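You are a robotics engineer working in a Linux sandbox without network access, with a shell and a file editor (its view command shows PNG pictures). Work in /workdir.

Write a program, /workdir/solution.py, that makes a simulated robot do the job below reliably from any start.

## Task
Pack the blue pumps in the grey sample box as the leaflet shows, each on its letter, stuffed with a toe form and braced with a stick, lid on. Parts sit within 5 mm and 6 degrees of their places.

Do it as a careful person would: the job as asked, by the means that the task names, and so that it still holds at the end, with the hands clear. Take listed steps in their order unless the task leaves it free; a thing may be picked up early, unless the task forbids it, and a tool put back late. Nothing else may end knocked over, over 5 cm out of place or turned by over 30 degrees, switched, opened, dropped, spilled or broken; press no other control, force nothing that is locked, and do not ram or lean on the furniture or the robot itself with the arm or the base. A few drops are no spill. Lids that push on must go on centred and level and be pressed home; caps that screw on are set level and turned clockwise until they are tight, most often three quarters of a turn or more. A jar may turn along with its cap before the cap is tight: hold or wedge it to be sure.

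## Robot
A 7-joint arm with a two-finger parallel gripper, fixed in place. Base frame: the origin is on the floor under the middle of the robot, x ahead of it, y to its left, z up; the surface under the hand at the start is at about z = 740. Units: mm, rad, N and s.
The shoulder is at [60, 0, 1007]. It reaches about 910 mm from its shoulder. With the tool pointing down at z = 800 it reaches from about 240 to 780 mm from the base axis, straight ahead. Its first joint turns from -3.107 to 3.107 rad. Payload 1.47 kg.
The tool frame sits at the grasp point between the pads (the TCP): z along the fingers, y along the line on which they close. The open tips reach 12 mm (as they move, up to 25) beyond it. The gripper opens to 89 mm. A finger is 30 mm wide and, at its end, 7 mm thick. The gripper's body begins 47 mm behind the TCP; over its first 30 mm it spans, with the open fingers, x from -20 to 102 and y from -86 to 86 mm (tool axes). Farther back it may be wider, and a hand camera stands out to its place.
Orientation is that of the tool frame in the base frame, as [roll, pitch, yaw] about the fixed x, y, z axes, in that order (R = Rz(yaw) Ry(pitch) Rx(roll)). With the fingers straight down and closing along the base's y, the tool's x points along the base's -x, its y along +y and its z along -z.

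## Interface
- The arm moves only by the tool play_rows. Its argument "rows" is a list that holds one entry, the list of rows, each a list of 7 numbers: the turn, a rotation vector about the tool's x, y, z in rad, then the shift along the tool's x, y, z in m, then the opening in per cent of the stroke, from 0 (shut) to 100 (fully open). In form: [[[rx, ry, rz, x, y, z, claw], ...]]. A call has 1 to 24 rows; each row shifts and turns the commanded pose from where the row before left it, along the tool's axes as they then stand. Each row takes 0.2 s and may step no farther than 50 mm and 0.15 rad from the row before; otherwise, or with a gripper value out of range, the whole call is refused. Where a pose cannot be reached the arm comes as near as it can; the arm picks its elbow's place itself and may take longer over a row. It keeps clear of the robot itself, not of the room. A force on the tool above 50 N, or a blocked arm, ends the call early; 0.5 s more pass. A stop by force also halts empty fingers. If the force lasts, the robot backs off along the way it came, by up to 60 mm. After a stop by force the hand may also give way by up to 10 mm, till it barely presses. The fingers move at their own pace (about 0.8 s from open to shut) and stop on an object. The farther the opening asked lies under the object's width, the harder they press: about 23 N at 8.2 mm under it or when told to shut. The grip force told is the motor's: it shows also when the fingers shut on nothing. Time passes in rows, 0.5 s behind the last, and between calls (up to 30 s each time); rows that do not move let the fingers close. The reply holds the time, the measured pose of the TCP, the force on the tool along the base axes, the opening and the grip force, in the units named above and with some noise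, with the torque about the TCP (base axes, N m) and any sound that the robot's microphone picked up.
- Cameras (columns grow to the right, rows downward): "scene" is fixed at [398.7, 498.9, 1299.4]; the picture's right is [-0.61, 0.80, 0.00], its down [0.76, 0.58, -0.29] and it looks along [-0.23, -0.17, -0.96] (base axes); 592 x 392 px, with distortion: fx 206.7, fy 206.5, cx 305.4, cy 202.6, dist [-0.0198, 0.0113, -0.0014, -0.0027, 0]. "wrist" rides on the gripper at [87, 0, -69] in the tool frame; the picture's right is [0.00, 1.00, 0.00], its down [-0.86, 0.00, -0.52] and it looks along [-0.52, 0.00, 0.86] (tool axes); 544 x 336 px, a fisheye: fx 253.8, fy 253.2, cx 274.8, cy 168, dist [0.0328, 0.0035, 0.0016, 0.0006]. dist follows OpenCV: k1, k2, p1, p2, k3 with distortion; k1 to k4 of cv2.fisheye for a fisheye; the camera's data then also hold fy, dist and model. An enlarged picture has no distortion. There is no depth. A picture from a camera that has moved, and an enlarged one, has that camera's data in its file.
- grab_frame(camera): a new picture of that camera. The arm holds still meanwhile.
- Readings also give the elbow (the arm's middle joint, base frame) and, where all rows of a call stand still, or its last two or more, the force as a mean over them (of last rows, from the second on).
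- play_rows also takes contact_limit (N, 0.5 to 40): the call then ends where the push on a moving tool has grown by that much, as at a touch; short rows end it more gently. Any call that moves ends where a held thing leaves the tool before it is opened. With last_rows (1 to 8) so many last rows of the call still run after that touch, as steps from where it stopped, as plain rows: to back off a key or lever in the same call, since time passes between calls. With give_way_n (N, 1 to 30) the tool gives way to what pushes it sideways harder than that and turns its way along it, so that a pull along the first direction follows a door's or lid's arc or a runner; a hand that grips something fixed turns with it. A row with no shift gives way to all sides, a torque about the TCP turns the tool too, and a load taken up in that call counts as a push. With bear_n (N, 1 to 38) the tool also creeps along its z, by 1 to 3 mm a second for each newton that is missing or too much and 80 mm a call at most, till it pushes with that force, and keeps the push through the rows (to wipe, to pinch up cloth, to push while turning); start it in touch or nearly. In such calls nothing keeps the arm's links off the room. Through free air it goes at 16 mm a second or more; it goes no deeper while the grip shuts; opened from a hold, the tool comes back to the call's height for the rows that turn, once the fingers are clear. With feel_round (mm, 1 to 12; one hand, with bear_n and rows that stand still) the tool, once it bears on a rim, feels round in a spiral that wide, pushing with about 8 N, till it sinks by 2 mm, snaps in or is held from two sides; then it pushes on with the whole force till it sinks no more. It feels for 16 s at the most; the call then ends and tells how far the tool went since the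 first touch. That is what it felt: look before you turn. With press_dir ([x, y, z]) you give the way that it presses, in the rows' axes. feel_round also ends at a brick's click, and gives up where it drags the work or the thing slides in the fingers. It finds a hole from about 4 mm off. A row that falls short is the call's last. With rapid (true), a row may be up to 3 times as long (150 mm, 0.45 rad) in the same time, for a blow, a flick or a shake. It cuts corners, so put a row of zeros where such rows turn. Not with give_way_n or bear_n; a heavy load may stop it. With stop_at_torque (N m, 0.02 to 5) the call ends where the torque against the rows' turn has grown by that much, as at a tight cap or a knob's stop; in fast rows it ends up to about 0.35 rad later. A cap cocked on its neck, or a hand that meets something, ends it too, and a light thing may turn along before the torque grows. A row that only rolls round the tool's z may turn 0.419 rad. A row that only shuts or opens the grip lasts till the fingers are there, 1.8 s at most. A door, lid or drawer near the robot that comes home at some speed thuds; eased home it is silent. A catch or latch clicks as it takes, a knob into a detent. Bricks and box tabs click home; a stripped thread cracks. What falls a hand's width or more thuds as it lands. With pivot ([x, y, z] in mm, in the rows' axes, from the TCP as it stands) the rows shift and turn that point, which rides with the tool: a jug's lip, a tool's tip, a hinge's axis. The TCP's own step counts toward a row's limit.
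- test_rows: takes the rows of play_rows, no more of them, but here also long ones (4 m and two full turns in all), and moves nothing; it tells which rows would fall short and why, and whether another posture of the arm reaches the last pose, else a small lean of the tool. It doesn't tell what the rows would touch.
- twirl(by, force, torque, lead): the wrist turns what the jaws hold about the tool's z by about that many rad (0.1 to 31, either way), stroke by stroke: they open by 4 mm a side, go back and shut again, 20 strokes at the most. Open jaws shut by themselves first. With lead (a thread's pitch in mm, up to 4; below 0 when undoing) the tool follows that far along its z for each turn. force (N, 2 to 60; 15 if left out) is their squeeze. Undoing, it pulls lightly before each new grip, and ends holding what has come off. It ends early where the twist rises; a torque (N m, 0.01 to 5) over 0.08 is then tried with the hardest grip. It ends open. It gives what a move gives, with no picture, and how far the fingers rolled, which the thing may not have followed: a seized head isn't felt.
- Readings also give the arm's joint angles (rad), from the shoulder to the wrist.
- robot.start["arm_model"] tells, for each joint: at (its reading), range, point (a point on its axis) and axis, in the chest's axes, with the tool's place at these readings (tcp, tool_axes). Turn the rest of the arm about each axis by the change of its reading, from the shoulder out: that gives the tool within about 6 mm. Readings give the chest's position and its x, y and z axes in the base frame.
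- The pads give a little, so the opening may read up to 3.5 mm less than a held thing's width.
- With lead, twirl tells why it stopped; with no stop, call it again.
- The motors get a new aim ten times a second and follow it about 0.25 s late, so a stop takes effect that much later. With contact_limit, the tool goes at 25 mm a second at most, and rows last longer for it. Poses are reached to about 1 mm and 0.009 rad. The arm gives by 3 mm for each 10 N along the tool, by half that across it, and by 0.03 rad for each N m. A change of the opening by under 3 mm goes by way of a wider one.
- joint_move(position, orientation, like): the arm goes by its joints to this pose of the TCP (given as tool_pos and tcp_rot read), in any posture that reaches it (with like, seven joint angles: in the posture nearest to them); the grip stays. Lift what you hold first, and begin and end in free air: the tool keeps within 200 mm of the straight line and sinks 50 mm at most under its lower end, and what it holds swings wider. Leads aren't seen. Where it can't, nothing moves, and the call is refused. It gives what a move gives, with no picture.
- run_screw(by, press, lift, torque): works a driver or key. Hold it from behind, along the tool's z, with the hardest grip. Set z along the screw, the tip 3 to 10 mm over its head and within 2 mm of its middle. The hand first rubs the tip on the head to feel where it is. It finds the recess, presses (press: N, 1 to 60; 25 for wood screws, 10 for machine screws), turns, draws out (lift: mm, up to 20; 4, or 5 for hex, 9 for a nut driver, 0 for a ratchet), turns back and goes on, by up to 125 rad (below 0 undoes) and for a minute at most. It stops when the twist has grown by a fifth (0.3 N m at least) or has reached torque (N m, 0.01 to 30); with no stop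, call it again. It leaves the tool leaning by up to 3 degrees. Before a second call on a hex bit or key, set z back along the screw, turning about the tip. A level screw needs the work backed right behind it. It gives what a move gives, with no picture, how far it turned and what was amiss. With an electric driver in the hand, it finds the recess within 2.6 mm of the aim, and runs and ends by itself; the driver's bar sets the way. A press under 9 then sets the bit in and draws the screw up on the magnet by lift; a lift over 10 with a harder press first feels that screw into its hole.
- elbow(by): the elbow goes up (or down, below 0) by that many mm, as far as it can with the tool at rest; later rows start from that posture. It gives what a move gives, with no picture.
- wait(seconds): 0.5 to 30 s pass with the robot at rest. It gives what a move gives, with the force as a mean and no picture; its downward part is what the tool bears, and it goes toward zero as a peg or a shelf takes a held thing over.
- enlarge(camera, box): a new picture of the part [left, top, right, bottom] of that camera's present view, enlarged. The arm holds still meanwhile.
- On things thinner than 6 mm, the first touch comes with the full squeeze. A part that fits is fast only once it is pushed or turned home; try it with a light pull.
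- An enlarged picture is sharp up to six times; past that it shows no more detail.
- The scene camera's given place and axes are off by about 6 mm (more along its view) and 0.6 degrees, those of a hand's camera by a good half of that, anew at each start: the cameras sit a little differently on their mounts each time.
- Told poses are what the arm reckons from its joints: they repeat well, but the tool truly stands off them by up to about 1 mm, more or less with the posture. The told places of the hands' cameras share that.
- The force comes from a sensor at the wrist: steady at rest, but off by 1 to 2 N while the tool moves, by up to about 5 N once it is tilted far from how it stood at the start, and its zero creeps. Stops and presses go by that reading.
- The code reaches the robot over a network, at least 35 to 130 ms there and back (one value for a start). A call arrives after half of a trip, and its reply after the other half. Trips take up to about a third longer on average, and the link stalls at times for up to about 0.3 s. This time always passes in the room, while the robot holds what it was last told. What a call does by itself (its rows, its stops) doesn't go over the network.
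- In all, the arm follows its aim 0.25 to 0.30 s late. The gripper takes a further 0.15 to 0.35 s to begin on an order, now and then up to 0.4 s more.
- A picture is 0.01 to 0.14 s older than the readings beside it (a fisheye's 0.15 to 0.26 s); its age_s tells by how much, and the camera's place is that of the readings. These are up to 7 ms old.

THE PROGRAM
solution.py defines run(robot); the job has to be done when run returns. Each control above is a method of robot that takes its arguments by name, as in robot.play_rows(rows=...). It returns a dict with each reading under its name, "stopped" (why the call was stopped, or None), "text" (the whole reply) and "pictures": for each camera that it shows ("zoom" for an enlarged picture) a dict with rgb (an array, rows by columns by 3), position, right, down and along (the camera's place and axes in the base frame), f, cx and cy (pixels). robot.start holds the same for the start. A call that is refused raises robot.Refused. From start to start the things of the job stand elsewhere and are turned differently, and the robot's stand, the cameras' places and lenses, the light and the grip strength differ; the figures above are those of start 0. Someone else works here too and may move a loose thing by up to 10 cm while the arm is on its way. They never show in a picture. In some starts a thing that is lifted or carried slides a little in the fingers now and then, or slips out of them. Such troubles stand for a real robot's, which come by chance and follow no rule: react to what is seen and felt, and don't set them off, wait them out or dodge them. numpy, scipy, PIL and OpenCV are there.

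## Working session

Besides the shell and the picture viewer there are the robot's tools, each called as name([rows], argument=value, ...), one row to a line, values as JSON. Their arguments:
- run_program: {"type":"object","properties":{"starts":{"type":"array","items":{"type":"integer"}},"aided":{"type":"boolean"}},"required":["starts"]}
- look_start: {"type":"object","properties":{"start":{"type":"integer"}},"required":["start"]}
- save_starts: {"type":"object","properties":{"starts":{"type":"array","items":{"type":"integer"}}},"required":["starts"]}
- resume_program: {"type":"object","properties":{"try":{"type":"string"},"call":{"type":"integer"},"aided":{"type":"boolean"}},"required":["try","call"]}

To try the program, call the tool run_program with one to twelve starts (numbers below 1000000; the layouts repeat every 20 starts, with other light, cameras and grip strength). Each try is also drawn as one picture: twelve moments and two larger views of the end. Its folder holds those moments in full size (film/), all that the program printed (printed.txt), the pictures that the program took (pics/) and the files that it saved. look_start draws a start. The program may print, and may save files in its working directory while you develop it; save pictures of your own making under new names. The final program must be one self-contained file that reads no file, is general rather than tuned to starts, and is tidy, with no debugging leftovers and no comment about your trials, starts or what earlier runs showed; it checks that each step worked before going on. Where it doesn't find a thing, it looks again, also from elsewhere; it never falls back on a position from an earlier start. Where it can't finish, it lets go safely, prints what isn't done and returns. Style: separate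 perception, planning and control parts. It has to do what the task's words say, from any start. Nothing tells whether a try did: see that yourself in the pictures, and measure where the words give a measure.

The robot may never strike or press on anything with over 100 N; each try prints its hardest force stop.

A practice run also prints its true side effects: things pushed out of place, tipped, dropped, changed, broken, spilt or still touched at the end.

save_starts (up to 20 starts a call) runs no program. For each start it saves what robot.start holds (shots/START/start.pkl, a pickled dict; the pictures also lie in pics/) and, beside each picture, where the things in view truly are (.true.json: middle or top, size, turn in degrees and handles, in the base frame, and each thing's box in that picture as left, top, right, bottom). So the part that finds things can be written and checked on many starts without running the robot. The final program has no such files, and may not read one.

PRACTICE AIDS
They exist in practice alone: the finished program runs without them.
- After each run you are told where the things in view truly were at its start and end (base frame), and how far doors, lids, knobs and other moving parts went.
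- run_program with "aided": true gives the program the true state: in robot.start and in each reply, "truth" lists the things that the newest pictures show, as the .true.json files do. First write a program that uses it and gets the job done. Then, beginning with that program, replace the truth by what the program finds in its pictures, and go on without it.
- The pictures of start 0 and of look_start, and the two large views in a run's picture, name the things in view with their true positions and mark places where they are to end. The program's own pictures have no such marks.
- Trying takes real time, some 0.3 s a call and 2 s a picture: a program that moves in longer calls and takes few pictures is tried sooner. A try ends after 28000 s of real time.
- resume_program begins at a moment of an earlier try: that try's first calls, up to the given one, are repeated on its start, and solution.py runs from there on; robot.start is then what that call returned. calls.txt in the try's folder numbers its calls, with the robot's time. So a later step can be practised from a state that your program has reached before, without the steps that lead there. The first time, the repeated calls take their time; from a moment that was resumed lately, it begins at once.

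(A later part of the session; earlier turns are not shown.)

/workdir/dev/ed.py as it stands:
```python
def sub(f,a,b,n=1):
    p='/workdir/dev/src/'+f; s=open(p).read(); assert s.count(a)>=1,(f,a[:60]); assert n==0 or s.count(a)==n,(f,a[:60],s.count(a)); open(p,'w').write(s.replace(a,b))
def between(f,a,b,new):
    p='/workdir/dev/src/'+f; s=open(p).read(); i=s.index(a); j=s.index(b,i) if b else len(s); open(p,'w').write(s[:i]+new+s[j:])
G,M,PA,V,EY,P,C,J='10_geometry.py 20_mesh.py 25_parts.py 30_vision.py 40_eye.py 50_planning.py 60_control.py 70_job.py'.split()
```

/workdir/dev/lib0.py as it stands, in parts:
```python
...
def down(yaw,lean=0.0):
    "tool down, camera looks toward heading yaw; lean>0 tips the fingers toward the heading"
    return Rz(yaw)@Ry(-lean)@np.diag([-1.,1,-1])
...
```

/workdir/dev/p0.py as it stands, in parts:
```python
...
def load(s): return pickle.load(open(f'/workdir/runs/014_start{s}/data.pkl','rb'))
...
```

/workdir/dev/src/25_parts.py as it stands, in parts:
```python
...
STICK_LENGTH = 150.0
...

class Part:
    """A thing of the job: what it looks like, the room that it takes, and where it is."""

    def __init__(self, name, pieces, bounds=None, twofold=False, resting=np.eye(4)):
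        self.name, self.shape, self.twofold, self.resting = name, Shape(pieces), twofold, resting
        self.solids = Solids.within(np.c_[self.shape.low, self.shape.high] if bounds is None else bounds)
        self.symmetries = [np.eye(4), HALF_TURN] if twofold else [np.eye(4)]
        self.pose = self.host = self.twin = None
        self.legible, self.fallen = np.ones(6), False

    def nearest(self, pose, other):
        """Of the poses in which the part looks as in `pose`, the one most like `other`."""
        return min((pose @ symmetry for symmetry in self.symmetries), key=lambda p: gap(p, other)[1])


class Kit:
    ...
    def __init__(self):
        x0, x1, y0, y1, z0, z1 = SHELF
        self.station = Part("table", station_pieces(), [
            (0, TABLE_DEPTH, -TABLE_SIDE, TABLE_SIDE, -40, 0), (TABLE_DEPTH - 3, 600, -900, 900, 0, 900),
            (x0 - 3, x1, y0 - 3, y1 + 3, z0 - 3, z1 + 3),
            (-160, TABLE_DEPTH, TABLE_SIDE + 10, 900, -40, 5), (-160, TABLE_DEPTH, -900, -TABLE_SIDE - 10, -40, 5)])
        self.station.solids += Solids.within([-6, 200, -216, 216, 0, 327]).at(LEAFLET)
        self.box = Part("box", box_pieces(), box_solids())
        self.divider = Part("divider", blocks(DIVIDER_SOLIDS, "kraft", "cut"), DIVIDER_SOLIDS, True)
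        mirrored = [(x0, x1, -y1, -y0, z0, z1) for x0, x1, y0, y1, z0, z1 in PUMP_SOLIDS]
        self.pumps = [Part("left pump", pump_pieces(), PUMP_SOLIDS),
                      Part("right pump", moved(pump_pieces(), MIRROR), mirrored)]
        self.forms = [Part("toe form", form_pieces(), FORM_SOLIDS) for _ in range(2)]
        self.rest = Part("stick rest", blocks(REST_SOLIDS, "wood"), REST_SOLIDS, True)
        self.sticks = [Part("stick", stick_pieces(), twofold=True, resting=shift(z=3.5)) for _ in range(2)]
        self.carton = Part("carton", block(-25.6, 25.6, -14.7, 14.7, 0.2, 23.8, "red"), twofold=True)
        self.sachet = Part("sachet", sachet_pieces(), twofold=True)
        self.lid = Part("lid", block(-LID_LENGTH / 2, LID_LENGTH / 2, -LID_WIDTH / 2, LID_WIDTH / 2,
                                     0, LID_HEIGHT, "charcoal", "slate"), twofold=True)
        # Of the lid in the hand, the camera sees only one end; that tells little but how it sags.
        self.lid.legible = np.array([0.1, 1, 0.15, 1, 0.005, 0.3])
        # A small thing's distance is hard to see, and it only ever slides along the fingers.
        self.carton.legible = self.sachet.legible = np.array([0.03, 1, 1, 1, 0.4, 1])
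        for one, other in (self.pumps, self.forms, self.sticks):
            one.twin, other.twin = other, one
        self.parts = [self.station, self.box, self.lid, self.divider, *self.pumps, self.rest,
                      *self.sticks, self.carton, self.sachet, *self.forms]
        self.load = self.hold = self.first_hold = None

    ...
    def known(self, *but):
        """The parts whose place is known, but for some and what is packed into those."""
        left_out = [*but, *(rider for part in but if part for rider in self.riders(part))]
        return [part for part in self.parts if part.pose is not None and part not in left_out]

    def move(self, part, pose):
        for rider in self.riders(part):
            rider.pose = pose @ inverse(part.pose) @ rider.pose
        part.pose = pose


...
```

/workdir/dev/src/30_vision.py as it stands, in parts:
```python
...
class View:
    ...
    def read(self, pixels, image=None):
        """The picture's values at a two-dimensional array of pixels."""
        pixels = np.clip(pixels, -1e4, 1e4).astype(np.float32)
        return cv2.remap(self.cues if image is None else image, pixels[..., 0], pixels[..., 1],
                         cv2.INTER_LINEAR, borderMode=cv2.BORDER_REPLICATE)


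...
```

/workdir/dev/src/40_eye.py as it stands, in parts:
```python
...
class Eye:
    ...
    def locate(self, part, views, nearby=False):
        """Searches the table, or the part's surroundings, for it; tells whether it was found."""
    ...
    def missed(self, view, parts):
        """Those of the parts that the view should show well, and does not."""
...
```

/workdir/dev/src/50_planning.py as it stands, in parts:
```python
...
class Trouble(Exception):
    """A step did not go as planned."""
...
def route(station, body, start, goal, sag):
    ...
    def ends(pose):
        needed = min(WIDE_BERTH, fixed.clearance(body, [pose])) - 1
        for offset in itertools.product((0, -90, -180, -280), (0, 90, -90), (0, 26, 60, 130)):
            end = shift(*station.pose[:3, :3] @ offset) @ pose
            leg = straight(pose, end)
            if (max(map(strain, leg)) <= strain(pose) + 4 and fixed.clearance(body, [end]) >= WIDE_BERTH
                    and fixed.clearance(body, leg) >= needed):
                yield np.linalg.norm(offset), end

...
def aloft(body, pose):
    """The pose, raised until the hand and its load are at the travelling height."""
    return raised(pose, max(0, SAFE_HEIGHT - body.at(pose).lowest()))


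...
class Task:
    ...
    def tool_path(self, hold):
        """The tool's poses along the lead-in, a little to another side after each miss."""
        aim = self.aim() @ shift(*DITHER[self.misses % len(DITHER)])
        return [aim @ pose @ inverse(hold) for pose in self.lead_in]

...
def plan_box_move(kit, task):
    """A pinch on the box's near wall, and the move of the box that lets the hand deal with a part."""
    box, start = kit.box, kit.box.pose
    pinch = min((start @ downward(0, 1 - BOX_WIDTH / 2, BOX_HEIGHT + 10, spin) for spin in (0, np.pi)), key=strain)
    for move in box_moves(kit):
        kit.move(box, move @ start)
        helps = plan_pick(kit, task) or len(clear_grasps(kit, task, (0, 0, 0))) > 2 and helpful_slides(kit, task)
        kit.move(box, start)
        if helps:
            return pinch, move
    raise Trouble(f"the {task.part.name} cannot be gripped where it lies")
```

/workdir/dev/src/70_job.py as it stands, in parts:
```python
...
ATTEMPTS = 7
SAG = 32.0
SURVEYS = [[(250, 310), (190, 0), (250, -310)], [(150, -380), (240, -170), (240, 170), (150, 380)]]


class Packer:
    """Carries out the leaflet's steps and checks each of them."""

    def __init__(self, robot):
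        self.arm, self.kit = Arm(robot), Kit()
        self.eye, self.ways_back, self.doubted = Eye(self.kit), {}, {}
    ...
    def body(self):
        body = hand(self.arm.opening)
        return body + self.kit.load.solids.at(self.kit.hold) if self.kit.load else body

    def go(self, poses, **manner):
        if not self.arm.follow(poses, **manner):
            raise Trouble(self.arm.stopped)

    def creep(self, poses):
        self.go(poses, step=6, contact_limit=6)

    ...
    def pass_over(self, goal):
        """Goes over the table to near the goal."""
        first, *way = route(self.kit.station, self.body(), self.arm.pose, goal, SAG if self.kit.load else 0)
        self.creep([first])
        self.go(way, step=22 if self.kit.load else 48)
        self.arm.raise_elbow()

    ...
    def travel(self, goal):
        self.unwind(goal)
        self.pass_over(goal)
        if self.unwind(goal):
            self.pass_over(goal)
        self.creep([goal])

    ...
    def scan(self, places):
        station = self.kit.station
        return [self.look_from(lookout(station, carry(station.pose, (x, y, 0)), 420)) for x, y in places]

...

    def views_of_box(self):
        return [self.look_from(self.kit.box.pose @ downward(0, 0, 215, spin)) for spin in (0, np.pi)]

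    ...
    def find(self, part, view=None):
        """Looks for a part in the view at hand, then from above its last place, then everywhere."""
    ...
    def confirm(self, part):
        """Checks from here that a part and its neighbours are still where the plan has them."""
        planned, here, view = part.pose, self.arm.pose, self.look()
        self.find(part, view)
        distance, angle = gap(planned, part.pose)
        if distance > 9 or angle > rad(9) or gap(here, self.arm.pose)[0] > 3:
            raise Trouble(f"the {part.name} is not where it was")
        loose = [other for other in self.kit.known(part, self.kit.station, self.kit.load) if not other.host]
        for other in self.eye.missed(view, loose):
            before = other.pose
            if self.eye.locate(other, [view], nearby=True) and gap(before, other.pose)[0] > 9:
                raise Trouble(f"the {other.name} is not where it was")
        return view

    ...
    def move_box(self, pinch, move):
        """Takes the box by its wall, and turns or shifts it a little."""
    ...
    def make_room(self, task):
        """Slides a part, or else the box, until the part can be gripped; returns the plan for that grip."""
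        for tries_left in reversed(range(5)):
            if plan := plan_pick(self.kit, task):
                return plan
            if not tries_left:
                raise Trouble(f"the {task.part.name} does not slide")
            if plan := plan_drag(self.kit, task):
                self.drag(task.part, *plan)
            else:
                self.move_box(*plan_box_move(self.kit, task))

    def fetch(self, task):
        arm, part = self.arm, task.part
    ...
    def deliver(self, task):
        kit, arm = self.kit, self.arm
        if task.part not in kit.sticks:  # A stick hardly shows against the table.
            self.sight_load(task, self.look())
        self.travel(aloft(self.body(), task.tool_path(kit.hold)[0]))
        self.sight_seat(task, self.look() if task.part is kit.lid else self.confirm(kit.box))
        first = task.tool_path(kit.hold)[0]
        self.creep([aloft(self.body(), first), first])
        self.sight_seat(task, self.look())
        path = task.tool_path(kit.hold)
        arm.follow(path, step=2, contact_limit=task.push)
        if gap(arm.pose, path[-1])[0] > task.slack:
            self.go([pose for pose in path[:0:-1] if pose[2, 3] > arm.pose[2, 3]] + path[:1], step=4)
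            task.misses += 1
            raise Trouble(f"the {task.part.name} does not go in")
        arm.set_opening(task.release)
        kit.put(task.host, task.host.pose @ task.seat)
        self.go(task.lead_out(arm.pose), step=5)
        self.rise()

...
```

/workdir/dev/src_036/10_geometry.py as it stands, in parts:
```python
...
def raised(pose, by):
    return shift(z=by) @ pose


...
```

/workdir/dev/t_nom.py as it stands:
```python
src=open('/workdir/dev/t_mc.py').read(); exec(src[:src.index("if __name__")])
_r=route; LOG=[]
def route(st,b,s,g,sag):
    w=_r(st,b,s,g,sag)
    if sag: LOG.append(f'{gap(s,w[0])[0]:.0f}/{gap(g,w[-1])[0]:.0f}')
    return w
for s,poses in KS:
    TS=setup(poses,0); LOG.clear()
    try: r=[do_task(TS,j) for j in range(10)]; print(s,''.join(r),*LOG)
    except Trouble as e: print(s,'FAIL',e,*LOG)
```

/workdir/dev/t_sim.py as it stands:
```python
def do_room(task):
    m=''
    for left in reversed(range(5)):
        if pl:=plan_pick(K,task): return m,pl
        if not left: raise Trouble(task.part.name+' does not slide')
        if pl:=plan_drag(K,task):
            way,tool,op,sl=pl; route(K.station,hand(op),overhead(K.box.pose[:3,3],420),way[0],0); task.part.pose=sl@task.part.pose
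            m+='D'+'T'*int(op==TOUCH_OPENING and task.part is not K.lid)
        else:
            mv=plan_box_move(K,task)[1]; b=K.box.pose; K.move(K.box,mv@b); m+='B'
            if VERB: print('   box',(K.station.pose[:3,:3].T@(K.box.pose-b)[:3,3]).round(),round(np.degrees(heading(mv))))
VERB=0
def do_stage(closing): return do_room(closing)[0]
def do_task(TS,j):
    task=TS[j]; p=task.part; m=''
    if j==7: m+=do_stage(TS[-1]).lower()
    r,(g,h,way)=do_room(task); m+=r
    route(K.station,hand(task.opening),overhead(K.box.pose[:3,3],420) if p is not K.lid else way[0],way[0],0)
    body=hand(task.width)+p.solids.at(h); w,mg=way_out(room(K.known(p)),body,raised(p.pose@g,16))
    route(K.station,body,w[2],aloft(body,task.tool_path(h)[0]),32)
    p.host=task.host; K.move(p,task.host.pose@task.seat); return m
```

View /workdir/dev/v/a.png

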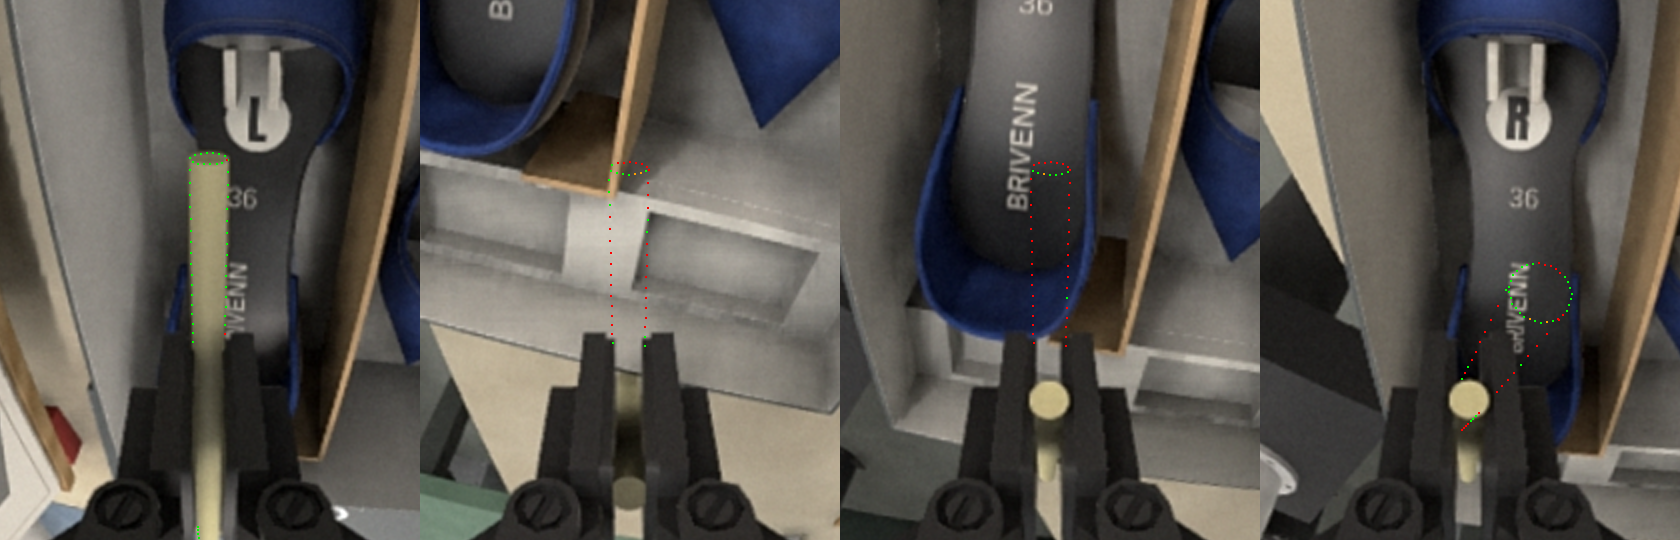

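```bash
cd /workdir && export OMP_NUM_THREADS=1 OPENBLAS_NUM_THREADS=1 && cat > /tmp/e.py <<'EOF'
exec(open('dev/ed.py').read())
sub(J,'SAG = 32.0\n','')
sub(PA,'''class Part:
    """A thing of the job: what it looks like, the room that it takes, and where it is."""
''','''SAG = 32.0


class Part:
    """A thing of the job: what it looks like, the room that it takes, and where it is.

    `sag` is how much lower it may come to hang if it slides in the fingers.
    """
''')
sub(PA,'self.legible, self.fallen = np.ones(6), False','self.legible, self.sag, self.fallen = np.ones(6), SAG, False')
sub(PA,'''        for one, other in (self.pumps''','''        # A stick is held off its middle, so it may swing round until it hangs straight down.
        self.sticks[0].sag = self.sticks[1].sag = 0.75 * STICK_LENGTH
        for one, other in (self.pumps''')
sub(J,'''        first, *way = route(self.kit.station, self.body(), self.arm.pose, goal, SAG if self.kit.load else 0)
        self.creep([first])
        self.go(way, step=22 if self.kit.load else 48)
''','''        load = self.kit.load
        first, *way = route(self.kit.station, self.body(), self.arm.pose, goal, load.sag if load else 0)
        self.creep([first])
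        self.go(way, step=22 if load else 48)
''')
sub(J,'''        self.travel(aloft(self.body(), task.tool_path(kit.hold)[0]))
        self.sight_seat''','''        self.travel(raised(aloft(self.body(), task.tool_path(kit.hold)[0]), task.part.sag - SAG))
        self.sight_seat''')
sub(P,'(0, 26, 60, 130)','(0, 26, 60, 106, 130)')
sub(J,'''                raise Trouble(f"the {other.name} is not where it was")''','''                self.find(other)
                raise Trouble(f"the {other.name} is not where it was")''')
sub(J,'''            else:
                self.move_box(*plan_box_move(self.kit, task))
''','''            elif plan := plan_box_move(self.kit, task):
                self.move_box(*plan)
            else:
                self.look_round()
                raise Trouble(f"the {task.part.name} cannot be gripped where it lies")
''')
sub(P,'''            return pinch, move
    raise Trouble(f"the {task.part.name} cannot be gripped where it lies")''','''            return pinch, move
    return None''')
sub(P,'"""A pinch on the box\'s near wall, and the move of the box that lets the hand deal with a part."""','"""A pinch on the box\'s near wall, and a move of the box that makes way for a part; None if none does."""')
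sub(J,'''    def views_of_box(self):''','''    def look_round(self):
        """Finds anew the things that lie loose on the table."""
        views = self.scan(SURVEYS[0])
        for part in self.kit.loose():
            self.eye.locate(part, views)

    def views_of_box(self):''')
sub(J,'''        loose = [other for other in self.kit.known(part, self.kit.station, self.kit.load) if not other.host]
        for other in self.eye.missed(view, loose):''','''        for other in self.eye.missed(view, self.kit.loose(part)):''')
sub(PA,'''    def move(self, part, pose):''','''    def loose(self, *but):
        """The parts that lie on the table, but for some."""
        return [part for part in self.known(self.station, self.load, *but) if not part.host]

    def move(self, part, pose):''')
EOF
python3 /tmp/e.py; sed -i 's/mv=plan_box_move(K,task)\[1\]; b=/pl=plan_box_move(K,task)\n            if not pl: raise Trouble(task.part.name+" cannot be gripped")\n            mv=pl[1]; b=/; s/aloft(body,task.tool_path(h)\[0\]),32)/raised(aloft(body,task.tool_path(h)[0]),p.sag-SAG),p.sag)/' dev/t_sim.py; sed -i 's/^VERB=0/VERB=1/' dev/t_sim.py; timeout 560 python3 dev/t_nom.py | cut -c1-100
```

```text
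20 dD 26/26 26/26 26/26 26/26 26/26 139/26 139/26 139/26 26/26 26/108
21 dD 26/26 26/26 26/26 26/26 26/26 139/26 139/26 108/26 26/26 60/94
22 DdD 26/26 26/26 26/26 26/26 26/26 139/26 139/26 94/26 26/26 26/94
23 dD 26/26 26/26 26/26 26/26 26/26 106/26 139/26 158/26 26/26 60/94
   box [0. 0. 0.] 15
24 bdD 26/26 26/26 26/26 26/26 26/26 106/26 139/26 108/26 26/26 26/94
   box [-15.  -0.   0.] 10
25 bdD 26/26 26/26 26/26 26/26 26/26 106/26 139/26 94/26 26/26 26/94
26 dD 26/26 26/26 26/26 26/26 26/26 139/26 139/26 139/26 26/26 26/94
27 DdD 26/26 26/26 26/26 26/26 26/26 139/26 139/26 139/26 26/26 26/94
28 dD 26/26 26/26 26/26 26/26 26/26 106/26 139/26 130/26 26/26 26/94
29 dD 26/26 26/26 26/26 26/26 26/26 106/26 139/26 94/26 26/26 26/108
31 DdD 26/26 26/26 26/26 26/26 26/26 139/26 139/26 130/26 26/26 26/94
36 d 26/26 26/26 26/26 26/26 26/26 139/26 139/26 182/26 26/26 26/94
10 dD 26/26 26/26 26/26 26/26 26/26 106/26 106/26 94/26 26/26 26/94
12 dD 26/26 26/26 26/26 26/26 26/26 139/26 139/26 130/26 26/26 26/94
13 dD 26/26 26/26 26/26 26/26 26/26 106/26 106/26 139/26 26/26 26/94
14 dD 26/26 26/26 26/26 26/26 26/26 106/26 139/26 108/26 26/26 26/108
17 dD 26/26 26/26 26/26 26/26 26/26 106/26 139/26 166/26 26/26 26/108
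18 dD 26/26 26/26 26/26 26/26 26/26 106/26 139/26 130/26 26/26 26/94
19 dD 26/26 26/26 26/26 26/26 26/26 139/26 139/26 139/26 26/26 94/26
```

```bash
cd /workdir && cat dev/b.sh && dev/b.sh dev/log.py && wc -l solution.py dev/src/* && ls
```

```text
#!/bin/bash
cd /workdir; cat dev/src/*.py "$@" > solution.py; python3 -c "import solution" && wc -l solution.py
2289 solution.py
  2289 solution.py
    90 dev/src/10_geometry.py
    86 dev/src/20_mesh.py
   318 dev/src/25_parts.py
   483 dev/src/30_vision.py
   195 dev/src/40_eye.py
   481 dev/src/50_planning.py
    91 dev/src/60_control.py
   432 dev/src/70_job.py
  4465 total
dev
pics
runs
shots
solution.py
start0
```

```bash
cd /workdir && cat dev/src/70_job.py
```

```text
# ======================================================================================
# The job
# ======================================================================================

ATTEMPTS = 7
SURVEYS = [[(250, 310), (190, 0), (250, -310)], [(150, -380), (240, -170), (240, 170), (150, 380)]]


class Packer:
    """Carries out the leaflet's steps and checks each of them."""

    def __init__(self, robot):
        self.arm, self.kit = Arm(robot), Kit()
        self.eye, self.ways_back, self.doubted = Eye(self.kit), {}, {}

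    # Moving

    def body(self):
        body = hand(self.arm.opening)
        return body + self.kit.load.solids.at(self.kit.hold) if self.kit.load else body

    def go(self, poses, **manner):
        if not self.arm.follow(poses, **manner):
            raise Trouble(self.arm.stopped)

    def creep(self, poses):
        self.go(poses, step=6, contact_limit=6)

    def rise(self, *ignored):
        way, _ = way_out(room(self.kit.known(self.kit.load, *ignored)), self.body(), self.arm.pose)
        self.creep(way)
        return way

    def pass_over(self, goal):
        """Goes over the table to near the goal."""
        load = self.kit.load
        first, *way = route(self.kit.station, self.body(), self.arm.pose, goal, load.sag if load else 0)
        self.creep([first])
        self.go(way, step=22 if load else 48)
        self.arm.raise_elbow()

    def unwind(self, goal):
        """Rights the shoulder if it has wound round too far to reach the goal; tells whether it did."""
        pose = unwinding_pose(goal)
        if pose is None or self.kit.load or not self.arm.wound_up():
            return False
        self.pass_over(pose)
        self.arm.swing(pose, upright_posture(pose))
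        return True

    def travel(self, goal):
        self.unwind(goal)
        self.pass_over(goal)
        if self.unwind(goal):
            self.pass_over(goal)
        self.creep([goal])

    # Looking

    def look(self):
        picture = self.arm.picture()
        if self.kit.load:
            self.kit.move(self.kit.load, self.arm.pose @ self.kit.hold)
        return self.eye.view(picture, self.arm.pose, self.arm.opening)

    def look_from(self, pose):
        self.travel(pose)
        return self.look()

    def scan(self, places):
        station = self.kit.station
        return [self.look_from(lookout(station, carry(station.pose, (x, y, 0)), 420)) for x, y in places]

    def find_table(self):
        start = to_polar(self.arm.pose)[0]
        for bearing in np.clip(start + np.array([0, -0.8, 0.8, -1.6, 1.6]), -2.0, 1.7):
            pose = overhead(carry(shift(*SHOULDER[:2]) @ turn(z=bearing), (440, 0, 0)), 440)
            self.arm.swing(pose, upright_posture(pose))
            view = self.look()
            if self.eye.find_table([view]):
                return view
        raise Trouble("the table is not to be seen")

    def survey(self):
        """Finds all the things, and how the camera sits on the hand."""
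        kit, eye = self.kit, self.eye
        views = [self.find_table(), *self.scan(SURVEYS[0])]
        for part in kit.parts[1:]:
            eye.locate(part, views)
            if part is kit.lid:
                eye.balance(views)
        for part in kit.parts:
            if part.pose is None:
                self.find(part)
        eye.tell_pumps_apart(views)
        eye.calibrate(views + self.views_of_box())

    def look_round(self):
        """Finds anew the things that lie loose on the table."""
        views = self.scan(SURVEYS[0])
        for part in self.kit.loose():
            self.eye.locate(part, views)

    def views_of_box(self):
        return [self.look_from(self.kit.box.pose @ downward(0, 0, 215, spin)) for spin in (0, np.pi)]

    def inspect_box(self):
        """Views of the box from two sides, after its pose was refitted to them."""
        box = self.kit.box
        before, views = box.pose, self.views_of_box()
        self.find(box, views[-1])
        if gap(before, box.pose)[0] > 25:
            views = self.views_of_box()
        self.eye.track(box, views)
        return views

    def find(self, part, view=None):
        """Looks for a part in the view at hand, then from above its last place, then everywhere."""
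        if part.pose is not None:
            if view and self.eye.locate(part, [view], nearby=True):
                return
            above = raised(self.arm.pose, 130) if self.kit.load else lookout(self.kit.station, part.pose[:3, 3], 380)
            if self.eye.locate(part, [self.look_from(above)], nearby=True):
                return
        for places in () if self.kit.load else SURVEYS:
            if self.eye.locate(part, self.scan(places)):
                return
        raise Trouble(f"the {part.name} is not to be seen")

    def confirm(self, part):
        """Checks from here that a part and its neighbours are still where the plan has them."""
        planned, here, view = part.pose, self.arm.pose, self.look()
        self.find(part, view)
        distance, angle = gap(planned, part.pose)
        if distance > 9 or angle > rad(9) or gap(here, self.arm.pose)[0] > 3:
            raise Trouble(f"the {part.name} is not where it was")
        for other in self.eye.missed(view, self.kit.loose(part)):
            before = other.pose
            if self.eye.locate(other, [view], nearby=True) and gap(before, other.pose)[0] > 9:
                self.find(other)
                raise Trouble(f"the {other.name} is not where it was")
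        return view

    def vouch_for(self, things, view):
        """Whether a close view shows one of these things, or the first was found again where it was doubted."""
        part = things[0]
        found_again = part in self.doubted and gap(self.doubted[part], part.pose)[0] < 4
        return found_again or any(self.eye.still_there(thing, view) for thing in things)

    # Handling

    def come_down(self, part, way, opening):
        """Follows a way down to a part, looking before and after; returns how far off the plan was."""
        planned = part.pose
        self.arm.set_opening(opening)
        self.travel(way[0])
        self.confirm(part)
        self.creep([part.pose @ inverse(planned) @ pose for pose in way])
        if not self.vouch_for([part, *self.kit.riders(part)], self.look()):
            self.doubted[part] = part.pose
            raise Trouble(f"the {part.name} is not under the hand")
        return part.pose @ inverse(planned)

    def stroke(self, part, tool, slide, hover):
        """Feels for a part's top with the finger tips, and slides them along while they bear on it."""
        self.creep([raised(tool, hover)])
        if self.arm.follow([raised(tool, -11)], step=2, contact_limit=3):
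            raise Trouble(f"the {part.name} is not felt")
        self.arm.wipe(slide @ self.arm.pose, 4)

    def drag(self, part, way, tool, opening, slide):
        """Slides a part, in a pinch or under the finger tips, to where it can be gripped."""
        arm = self.arm
        tool = self.come_down(part, way, opening) @ tool
        if opening == TOUCH_OPENING:
            self.stroke(part, tool, slide, 5)
        else:
            self.creep([tool @ shift(z=-DRAG_STANDOFF), tool])
            arm.set_opening(opening - PINCH_ROOM - 6)
            arm.follow([raised(tool, 3), raised(slide @ tool, 3), slide @ tool], step=6, contact_limit=10)
            arm.set_opening(opening)
            self.go([arm.pose @ shift(z=-DRAG_STANDOFF)], step=6)
        part.pose = slide @ part.pose
        self.rise()
        self.find(part)

    def move_box(self, pinch, move):
        """Takes the box by its wall, and turns or shifts it a little."""
        arm, box = self.arm, self.kit.box
        pinch = self.come_down(box, [raised(pinch, 45), raised(pinch, 30)], 18) @ pinch
        self.creep([pinch])
        arm.set_opening(0)
        if 1 < arm.opening < 4:
            self.go(straight(arm.pose, move @ arm.pose), step=4)
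            self.kit.move(box, move @ box.pose)
        arm.set_opening(18)
        self.go([raised(arm.pose, 110)], step=12)
        self.find(box, self.look())

    def make_room(self, task):
        """Slides a part, or else the box, until the part can be gripped; returns the plan for that grip."""
        for tries_left in reversed(range(5)):
            if plan := plan_pick(self.kit, task):
                return plan
            if not tries_left:
                raise Trouble(f"the {task.part.name} does not slide")
            if plan := plan_drag(self.kit, task):
                self.drag(task.part, *plan)
            elif plan := plan_box_move(self.kit, task):
                self.move_box(*plan)
            else:
                self.look_round()
                raise Trouble(f"the {task.part.name} cannot be gripped where it lies")

    def fetch(self, task):
        arm, part = self.arm, task.part
        grip, hold, way = self.make_room(task)
        if len(task.postures) and arm.pose[2, 2] < -0.3:
            self.find(part)
            for posture in task.postures:
                arm.swing(arm.pose_at(posture), posture)
        self.come_down(part, way, task.opening)
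        tool = part.pose @ grip
        self.creep([tool @ shift(z=-task.standoff), tool])
        self.ways_back[part] = [*way, tool]
        self.close_on(task, hold)
        self.creep([raised(arm.pose, 16)])
        self.ways_back[part] = [*self.rise()[::-1], tool]

    def put_back(self):
        """Sets down what the hand holds where it was taken from."""
        kit, arm, way = self.kit, self.arm, self.ways_back[self.kit.load]
        self.travel(way[0])
        arm.follow(way, step=4, contact_limit=5)
        arm.set_opening(arm.opening + 14)
        kit.put(None, way[-1] @ kit.first_hold)
        self.go([arm.pose @ shift(z=-RETREAT)], step=5)
        self.rise()

    def close_on(self, task, hold):
        self.arm.set_opening(0)
        self.kit.take(task.part, hold)
        task.hold = hold
        if not task.fills(self.arm.opening):
            raise Trouble(f"the fingers have not closed on the {task.part.name}")

    def sight_load(self, task, view):
        """Refits the load; tells whether it is seen."""
        seen = self.eye.refit_load(view)
        if task.needs_new_grip(self.kit.hold):
            raise Trouble(f"the {task.part.name} does not sit well in the fingers")
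        return seen

    def sight_seat(self, task, view):
        """Refits the load and what guides it."""
        if not self.sight_load(task, view) and task.misses < 4:
            task.misses += 1
            raise Trouble(f"the {task.part.name} is not seen in the hand")
        for guide in task.guides:
            self.eye.track(guide, [view])
        if task.part is self.kit.lid and not self.vouch_for([task.host], view):
            doubted = task.host.pose
            self.find(task.host)
            self.doubted[task.host] = doubted
            raise Trouble("the box is not where it was")

    def deliver(self, task):
        kit, arm = self.kit, self.arm
        if task.part not in kit.sticks:  # A stick hardly shows against the table.
            self.sight_load(task, self.look())
        self.travel(raised(aloft(self.body(), task.tool_path(kit.hold)[0]), task.part.sag - SAG))
        self.sight_seat(task, self.look() if task.part is kit.lid else self.confirm(kit.box))
        first = task.tool_path(kit.hold)[0]
        self.creep([aloft(self.body(), first), first])
        self.sight_seat(task, self.look())
        path = task.tool_path(kit.hold)
        arm.follow(path, step=2, contact_limit=task.push)
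        if gap(arm.pose, path[-1])[0] > task.slack:
            self.go([pose for pose in path[:0:-1] if pose[2, 3] > arm.pose[2, 3]] + path[:1], step=4)
            task.misses += 1
            raise Trouble(f"the {task.part.name} does not go in")
        arm.set_opening(task.release)
        kit.put(task.host, task.host.pose @ task.seat)
        self.go(task.lead_out(arm.pose), step=5)
        self.rise()

    def take_back(self, task):
        """Grips a part that sits badly and draws it out the way it went in."""
        tool = task.part.pose @ inverse(task.hold)
        way = [*task.lead_out(tool), tool]
        self.arm.set_opening(task.release + 3)
        self.travel(aloft(self.body(), way[0]))
        self.creep(way)
        self.close_on(task, task.hold)
        self.go(task.tool_path(task.hold)[-2::-1], step=4)

    def seated(self, task, views):
        return self.eye.track(task.part, views, SEATED) and task.in_place()

    def verify(self, task):
        """Makes sure that a part is in its place; if it is not, prepares for putting it there anew."""
        kit, part = self.kit, task.part
        if self.seated(task, [self.look()]):
            return
        self.arm.set_opening(task.release)
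        views = [*self.inspect_box(), self.look_from(aloft(self.body(), task.tool_path(task.hold)[-1]))]
        if not self.eye.find_near(part, task.host.pose @ task.seat, views):
            self.seek_lost(part)
            raise Trouble(f"the {part.name} is not in the box")
        if not task.in_place():
            if not kit.riders(part):
                self.take_back(task)
            raise Trouble(f"the {part.name} sits badly")

    def seek_lost(self, part):
        """Looks for a part that has fallen."""
        host, pose, part.fallen = part.host, part.pose, True
        part.host, part.pose = None, shift(*pose[:2, 3], TABLE) @ turn(z=heading(pose)) @ part.resting
        try:
            self.find(part)
        except Trouble:
            part.host, part.pose = host, pose
            raise

    def press_home(self):
        """Presses on the lid's middle if it is down on the box; tells whether it is."""
        arm, reach = self.arm, finger_reach(TOUCH_OPENING)
        tool = shift(*carry(self.kit.lid.pose, LID_HEIGHT * UP)) @ downward(0, 0, reach, heading(self.kit.station.pose))
        home = at_height(tool, TABLE + BOX_HEIGHT + CARD + reach)
        self.travel(raised(home, 60))
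        felt = not arm.follow([raised(home, 35), raised(home, -5)], step=2, contact_limit=3)
        down = felt and arm.pose[2, 3] < home[2, 3] + 3
        if down:
            arm.wipe(arm.pose, 12)
        self.go([raised(home, 100)], step=15)
        return down

    def nudge_lid(self, across, stroke):
        start, end, from_top = plan_nudge(self.kit, across, stroke)
        self.travel(raised(start, 60))
        if from_top:
            self.stroke(self.kit.lid, start, end @ inverse(start), 12)
        else:
            self.creep([start])
            self.arm.follow([end], step=2, contact_limit=8)
            self.go([start], step=8)
        self.go([raised(start, 60)], step=12)

    def press_lid(self, task):
        """Nudges the lid off the box's rim if it rides there, and presses it home."""
        kit = self.kit
        self.arm.set_opening(TOUCH_OPENING)
        for nudge in (0, 7), (0, 7), (1, 5), (-1, 10), (0, 10), (1, 12):
            if not self.eye.find_lid_on_box(self.look_from(lookout(kit.station, kit.box.pose[:3, 3], 400))):
                self.seek_lost(kit.lid)
                raise Trouble("the lid is not on the box")
            if kit.lid.pose[2, 3] < TABLE + task.seat[2, 3] + 7 and self.press_home():
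                return
            self.nudge_lid(*nudge)
        raise Trouble("the lid does not go down")

    def back_off(self, task):
        """Gets clear after a trouble; looks for a load that is lost, and puts back one that sits badly."""
        kit, arm = self.kit, self.arm
        lost = kit.load is not None and not task.fills(arm.opening)
        if lost:
            arm.set_opening(max(task.release, arm.opening + 6))
            pose = arm.pose @ kit.hold
            over_seat = np.linalg.norm((pose - task.host.pose @ task.seat)[:2, 3]) < 60
            kit.put(task.host if over_seat else None, pose)
        self.rise(*[task.part] * lost)
        if lost and not task.part.host:
            self.seek_lost(task.part)
        if kit.load and task.needs_new_grip(kit.hold):
            task.misses += 1
            self.put_back()

    def insist(self, step, task):
        for attempt in range(ATTEMPTS):
            try:
                if attempt:
                    self.back_off(task)
                return step(task)
            except Trouble as trouble:
                print(f"Once more: {trouble}.")
        raise Trouble(f"the {task.part.name} is not packed")

    def put_in(self, task):
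        if not task.part.host:
            if not self.kit.load:
                self.fetch(task)
            self.deliver(task)
        if task.part is self.kit.lid:
            self.press_lid(task)
        else:
            self.verify(task)

    def review(self, tasks):
        """Checks from afar, before the lid hides them, that the parts in the box have not been upset."""
        views = self.inspect_box()
        for task in tasks:
            task.tolerance += 2.3
            if not self.seated(task, views):
                self.insist(self.put_in, task)

    def pack(self):
        self.survey()
        *fillings, closing = packing_order(self.kit)
        for task in fillings:
            if task.part is self.kit.carton:
                # The lid goes out over the table's edge now, as that also makes room behind it.
                self.insist(self.make_room, closing)
            self.insist(self.put_in, task)
        self.review(fillings)
        self.insist(self.put_in, closing)

    def give_up(self):
        self.rise()
        if self.kit.load:
            self.put_back()


def run(robot):
    packer = Packer(robot)
    try:
        packer.pack()
    except Trouble as trouble:
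        kit = packer.kit
        left = [part.name for part in kit.parts[2:] if not part.host and part is not kit.rest]
        print(f"Not done: {trouble}. Still out of the box: {', '.join(left) or 'nothing'}.")
        with contextlib.suppress(Trouble):
            packer.give_up()
```

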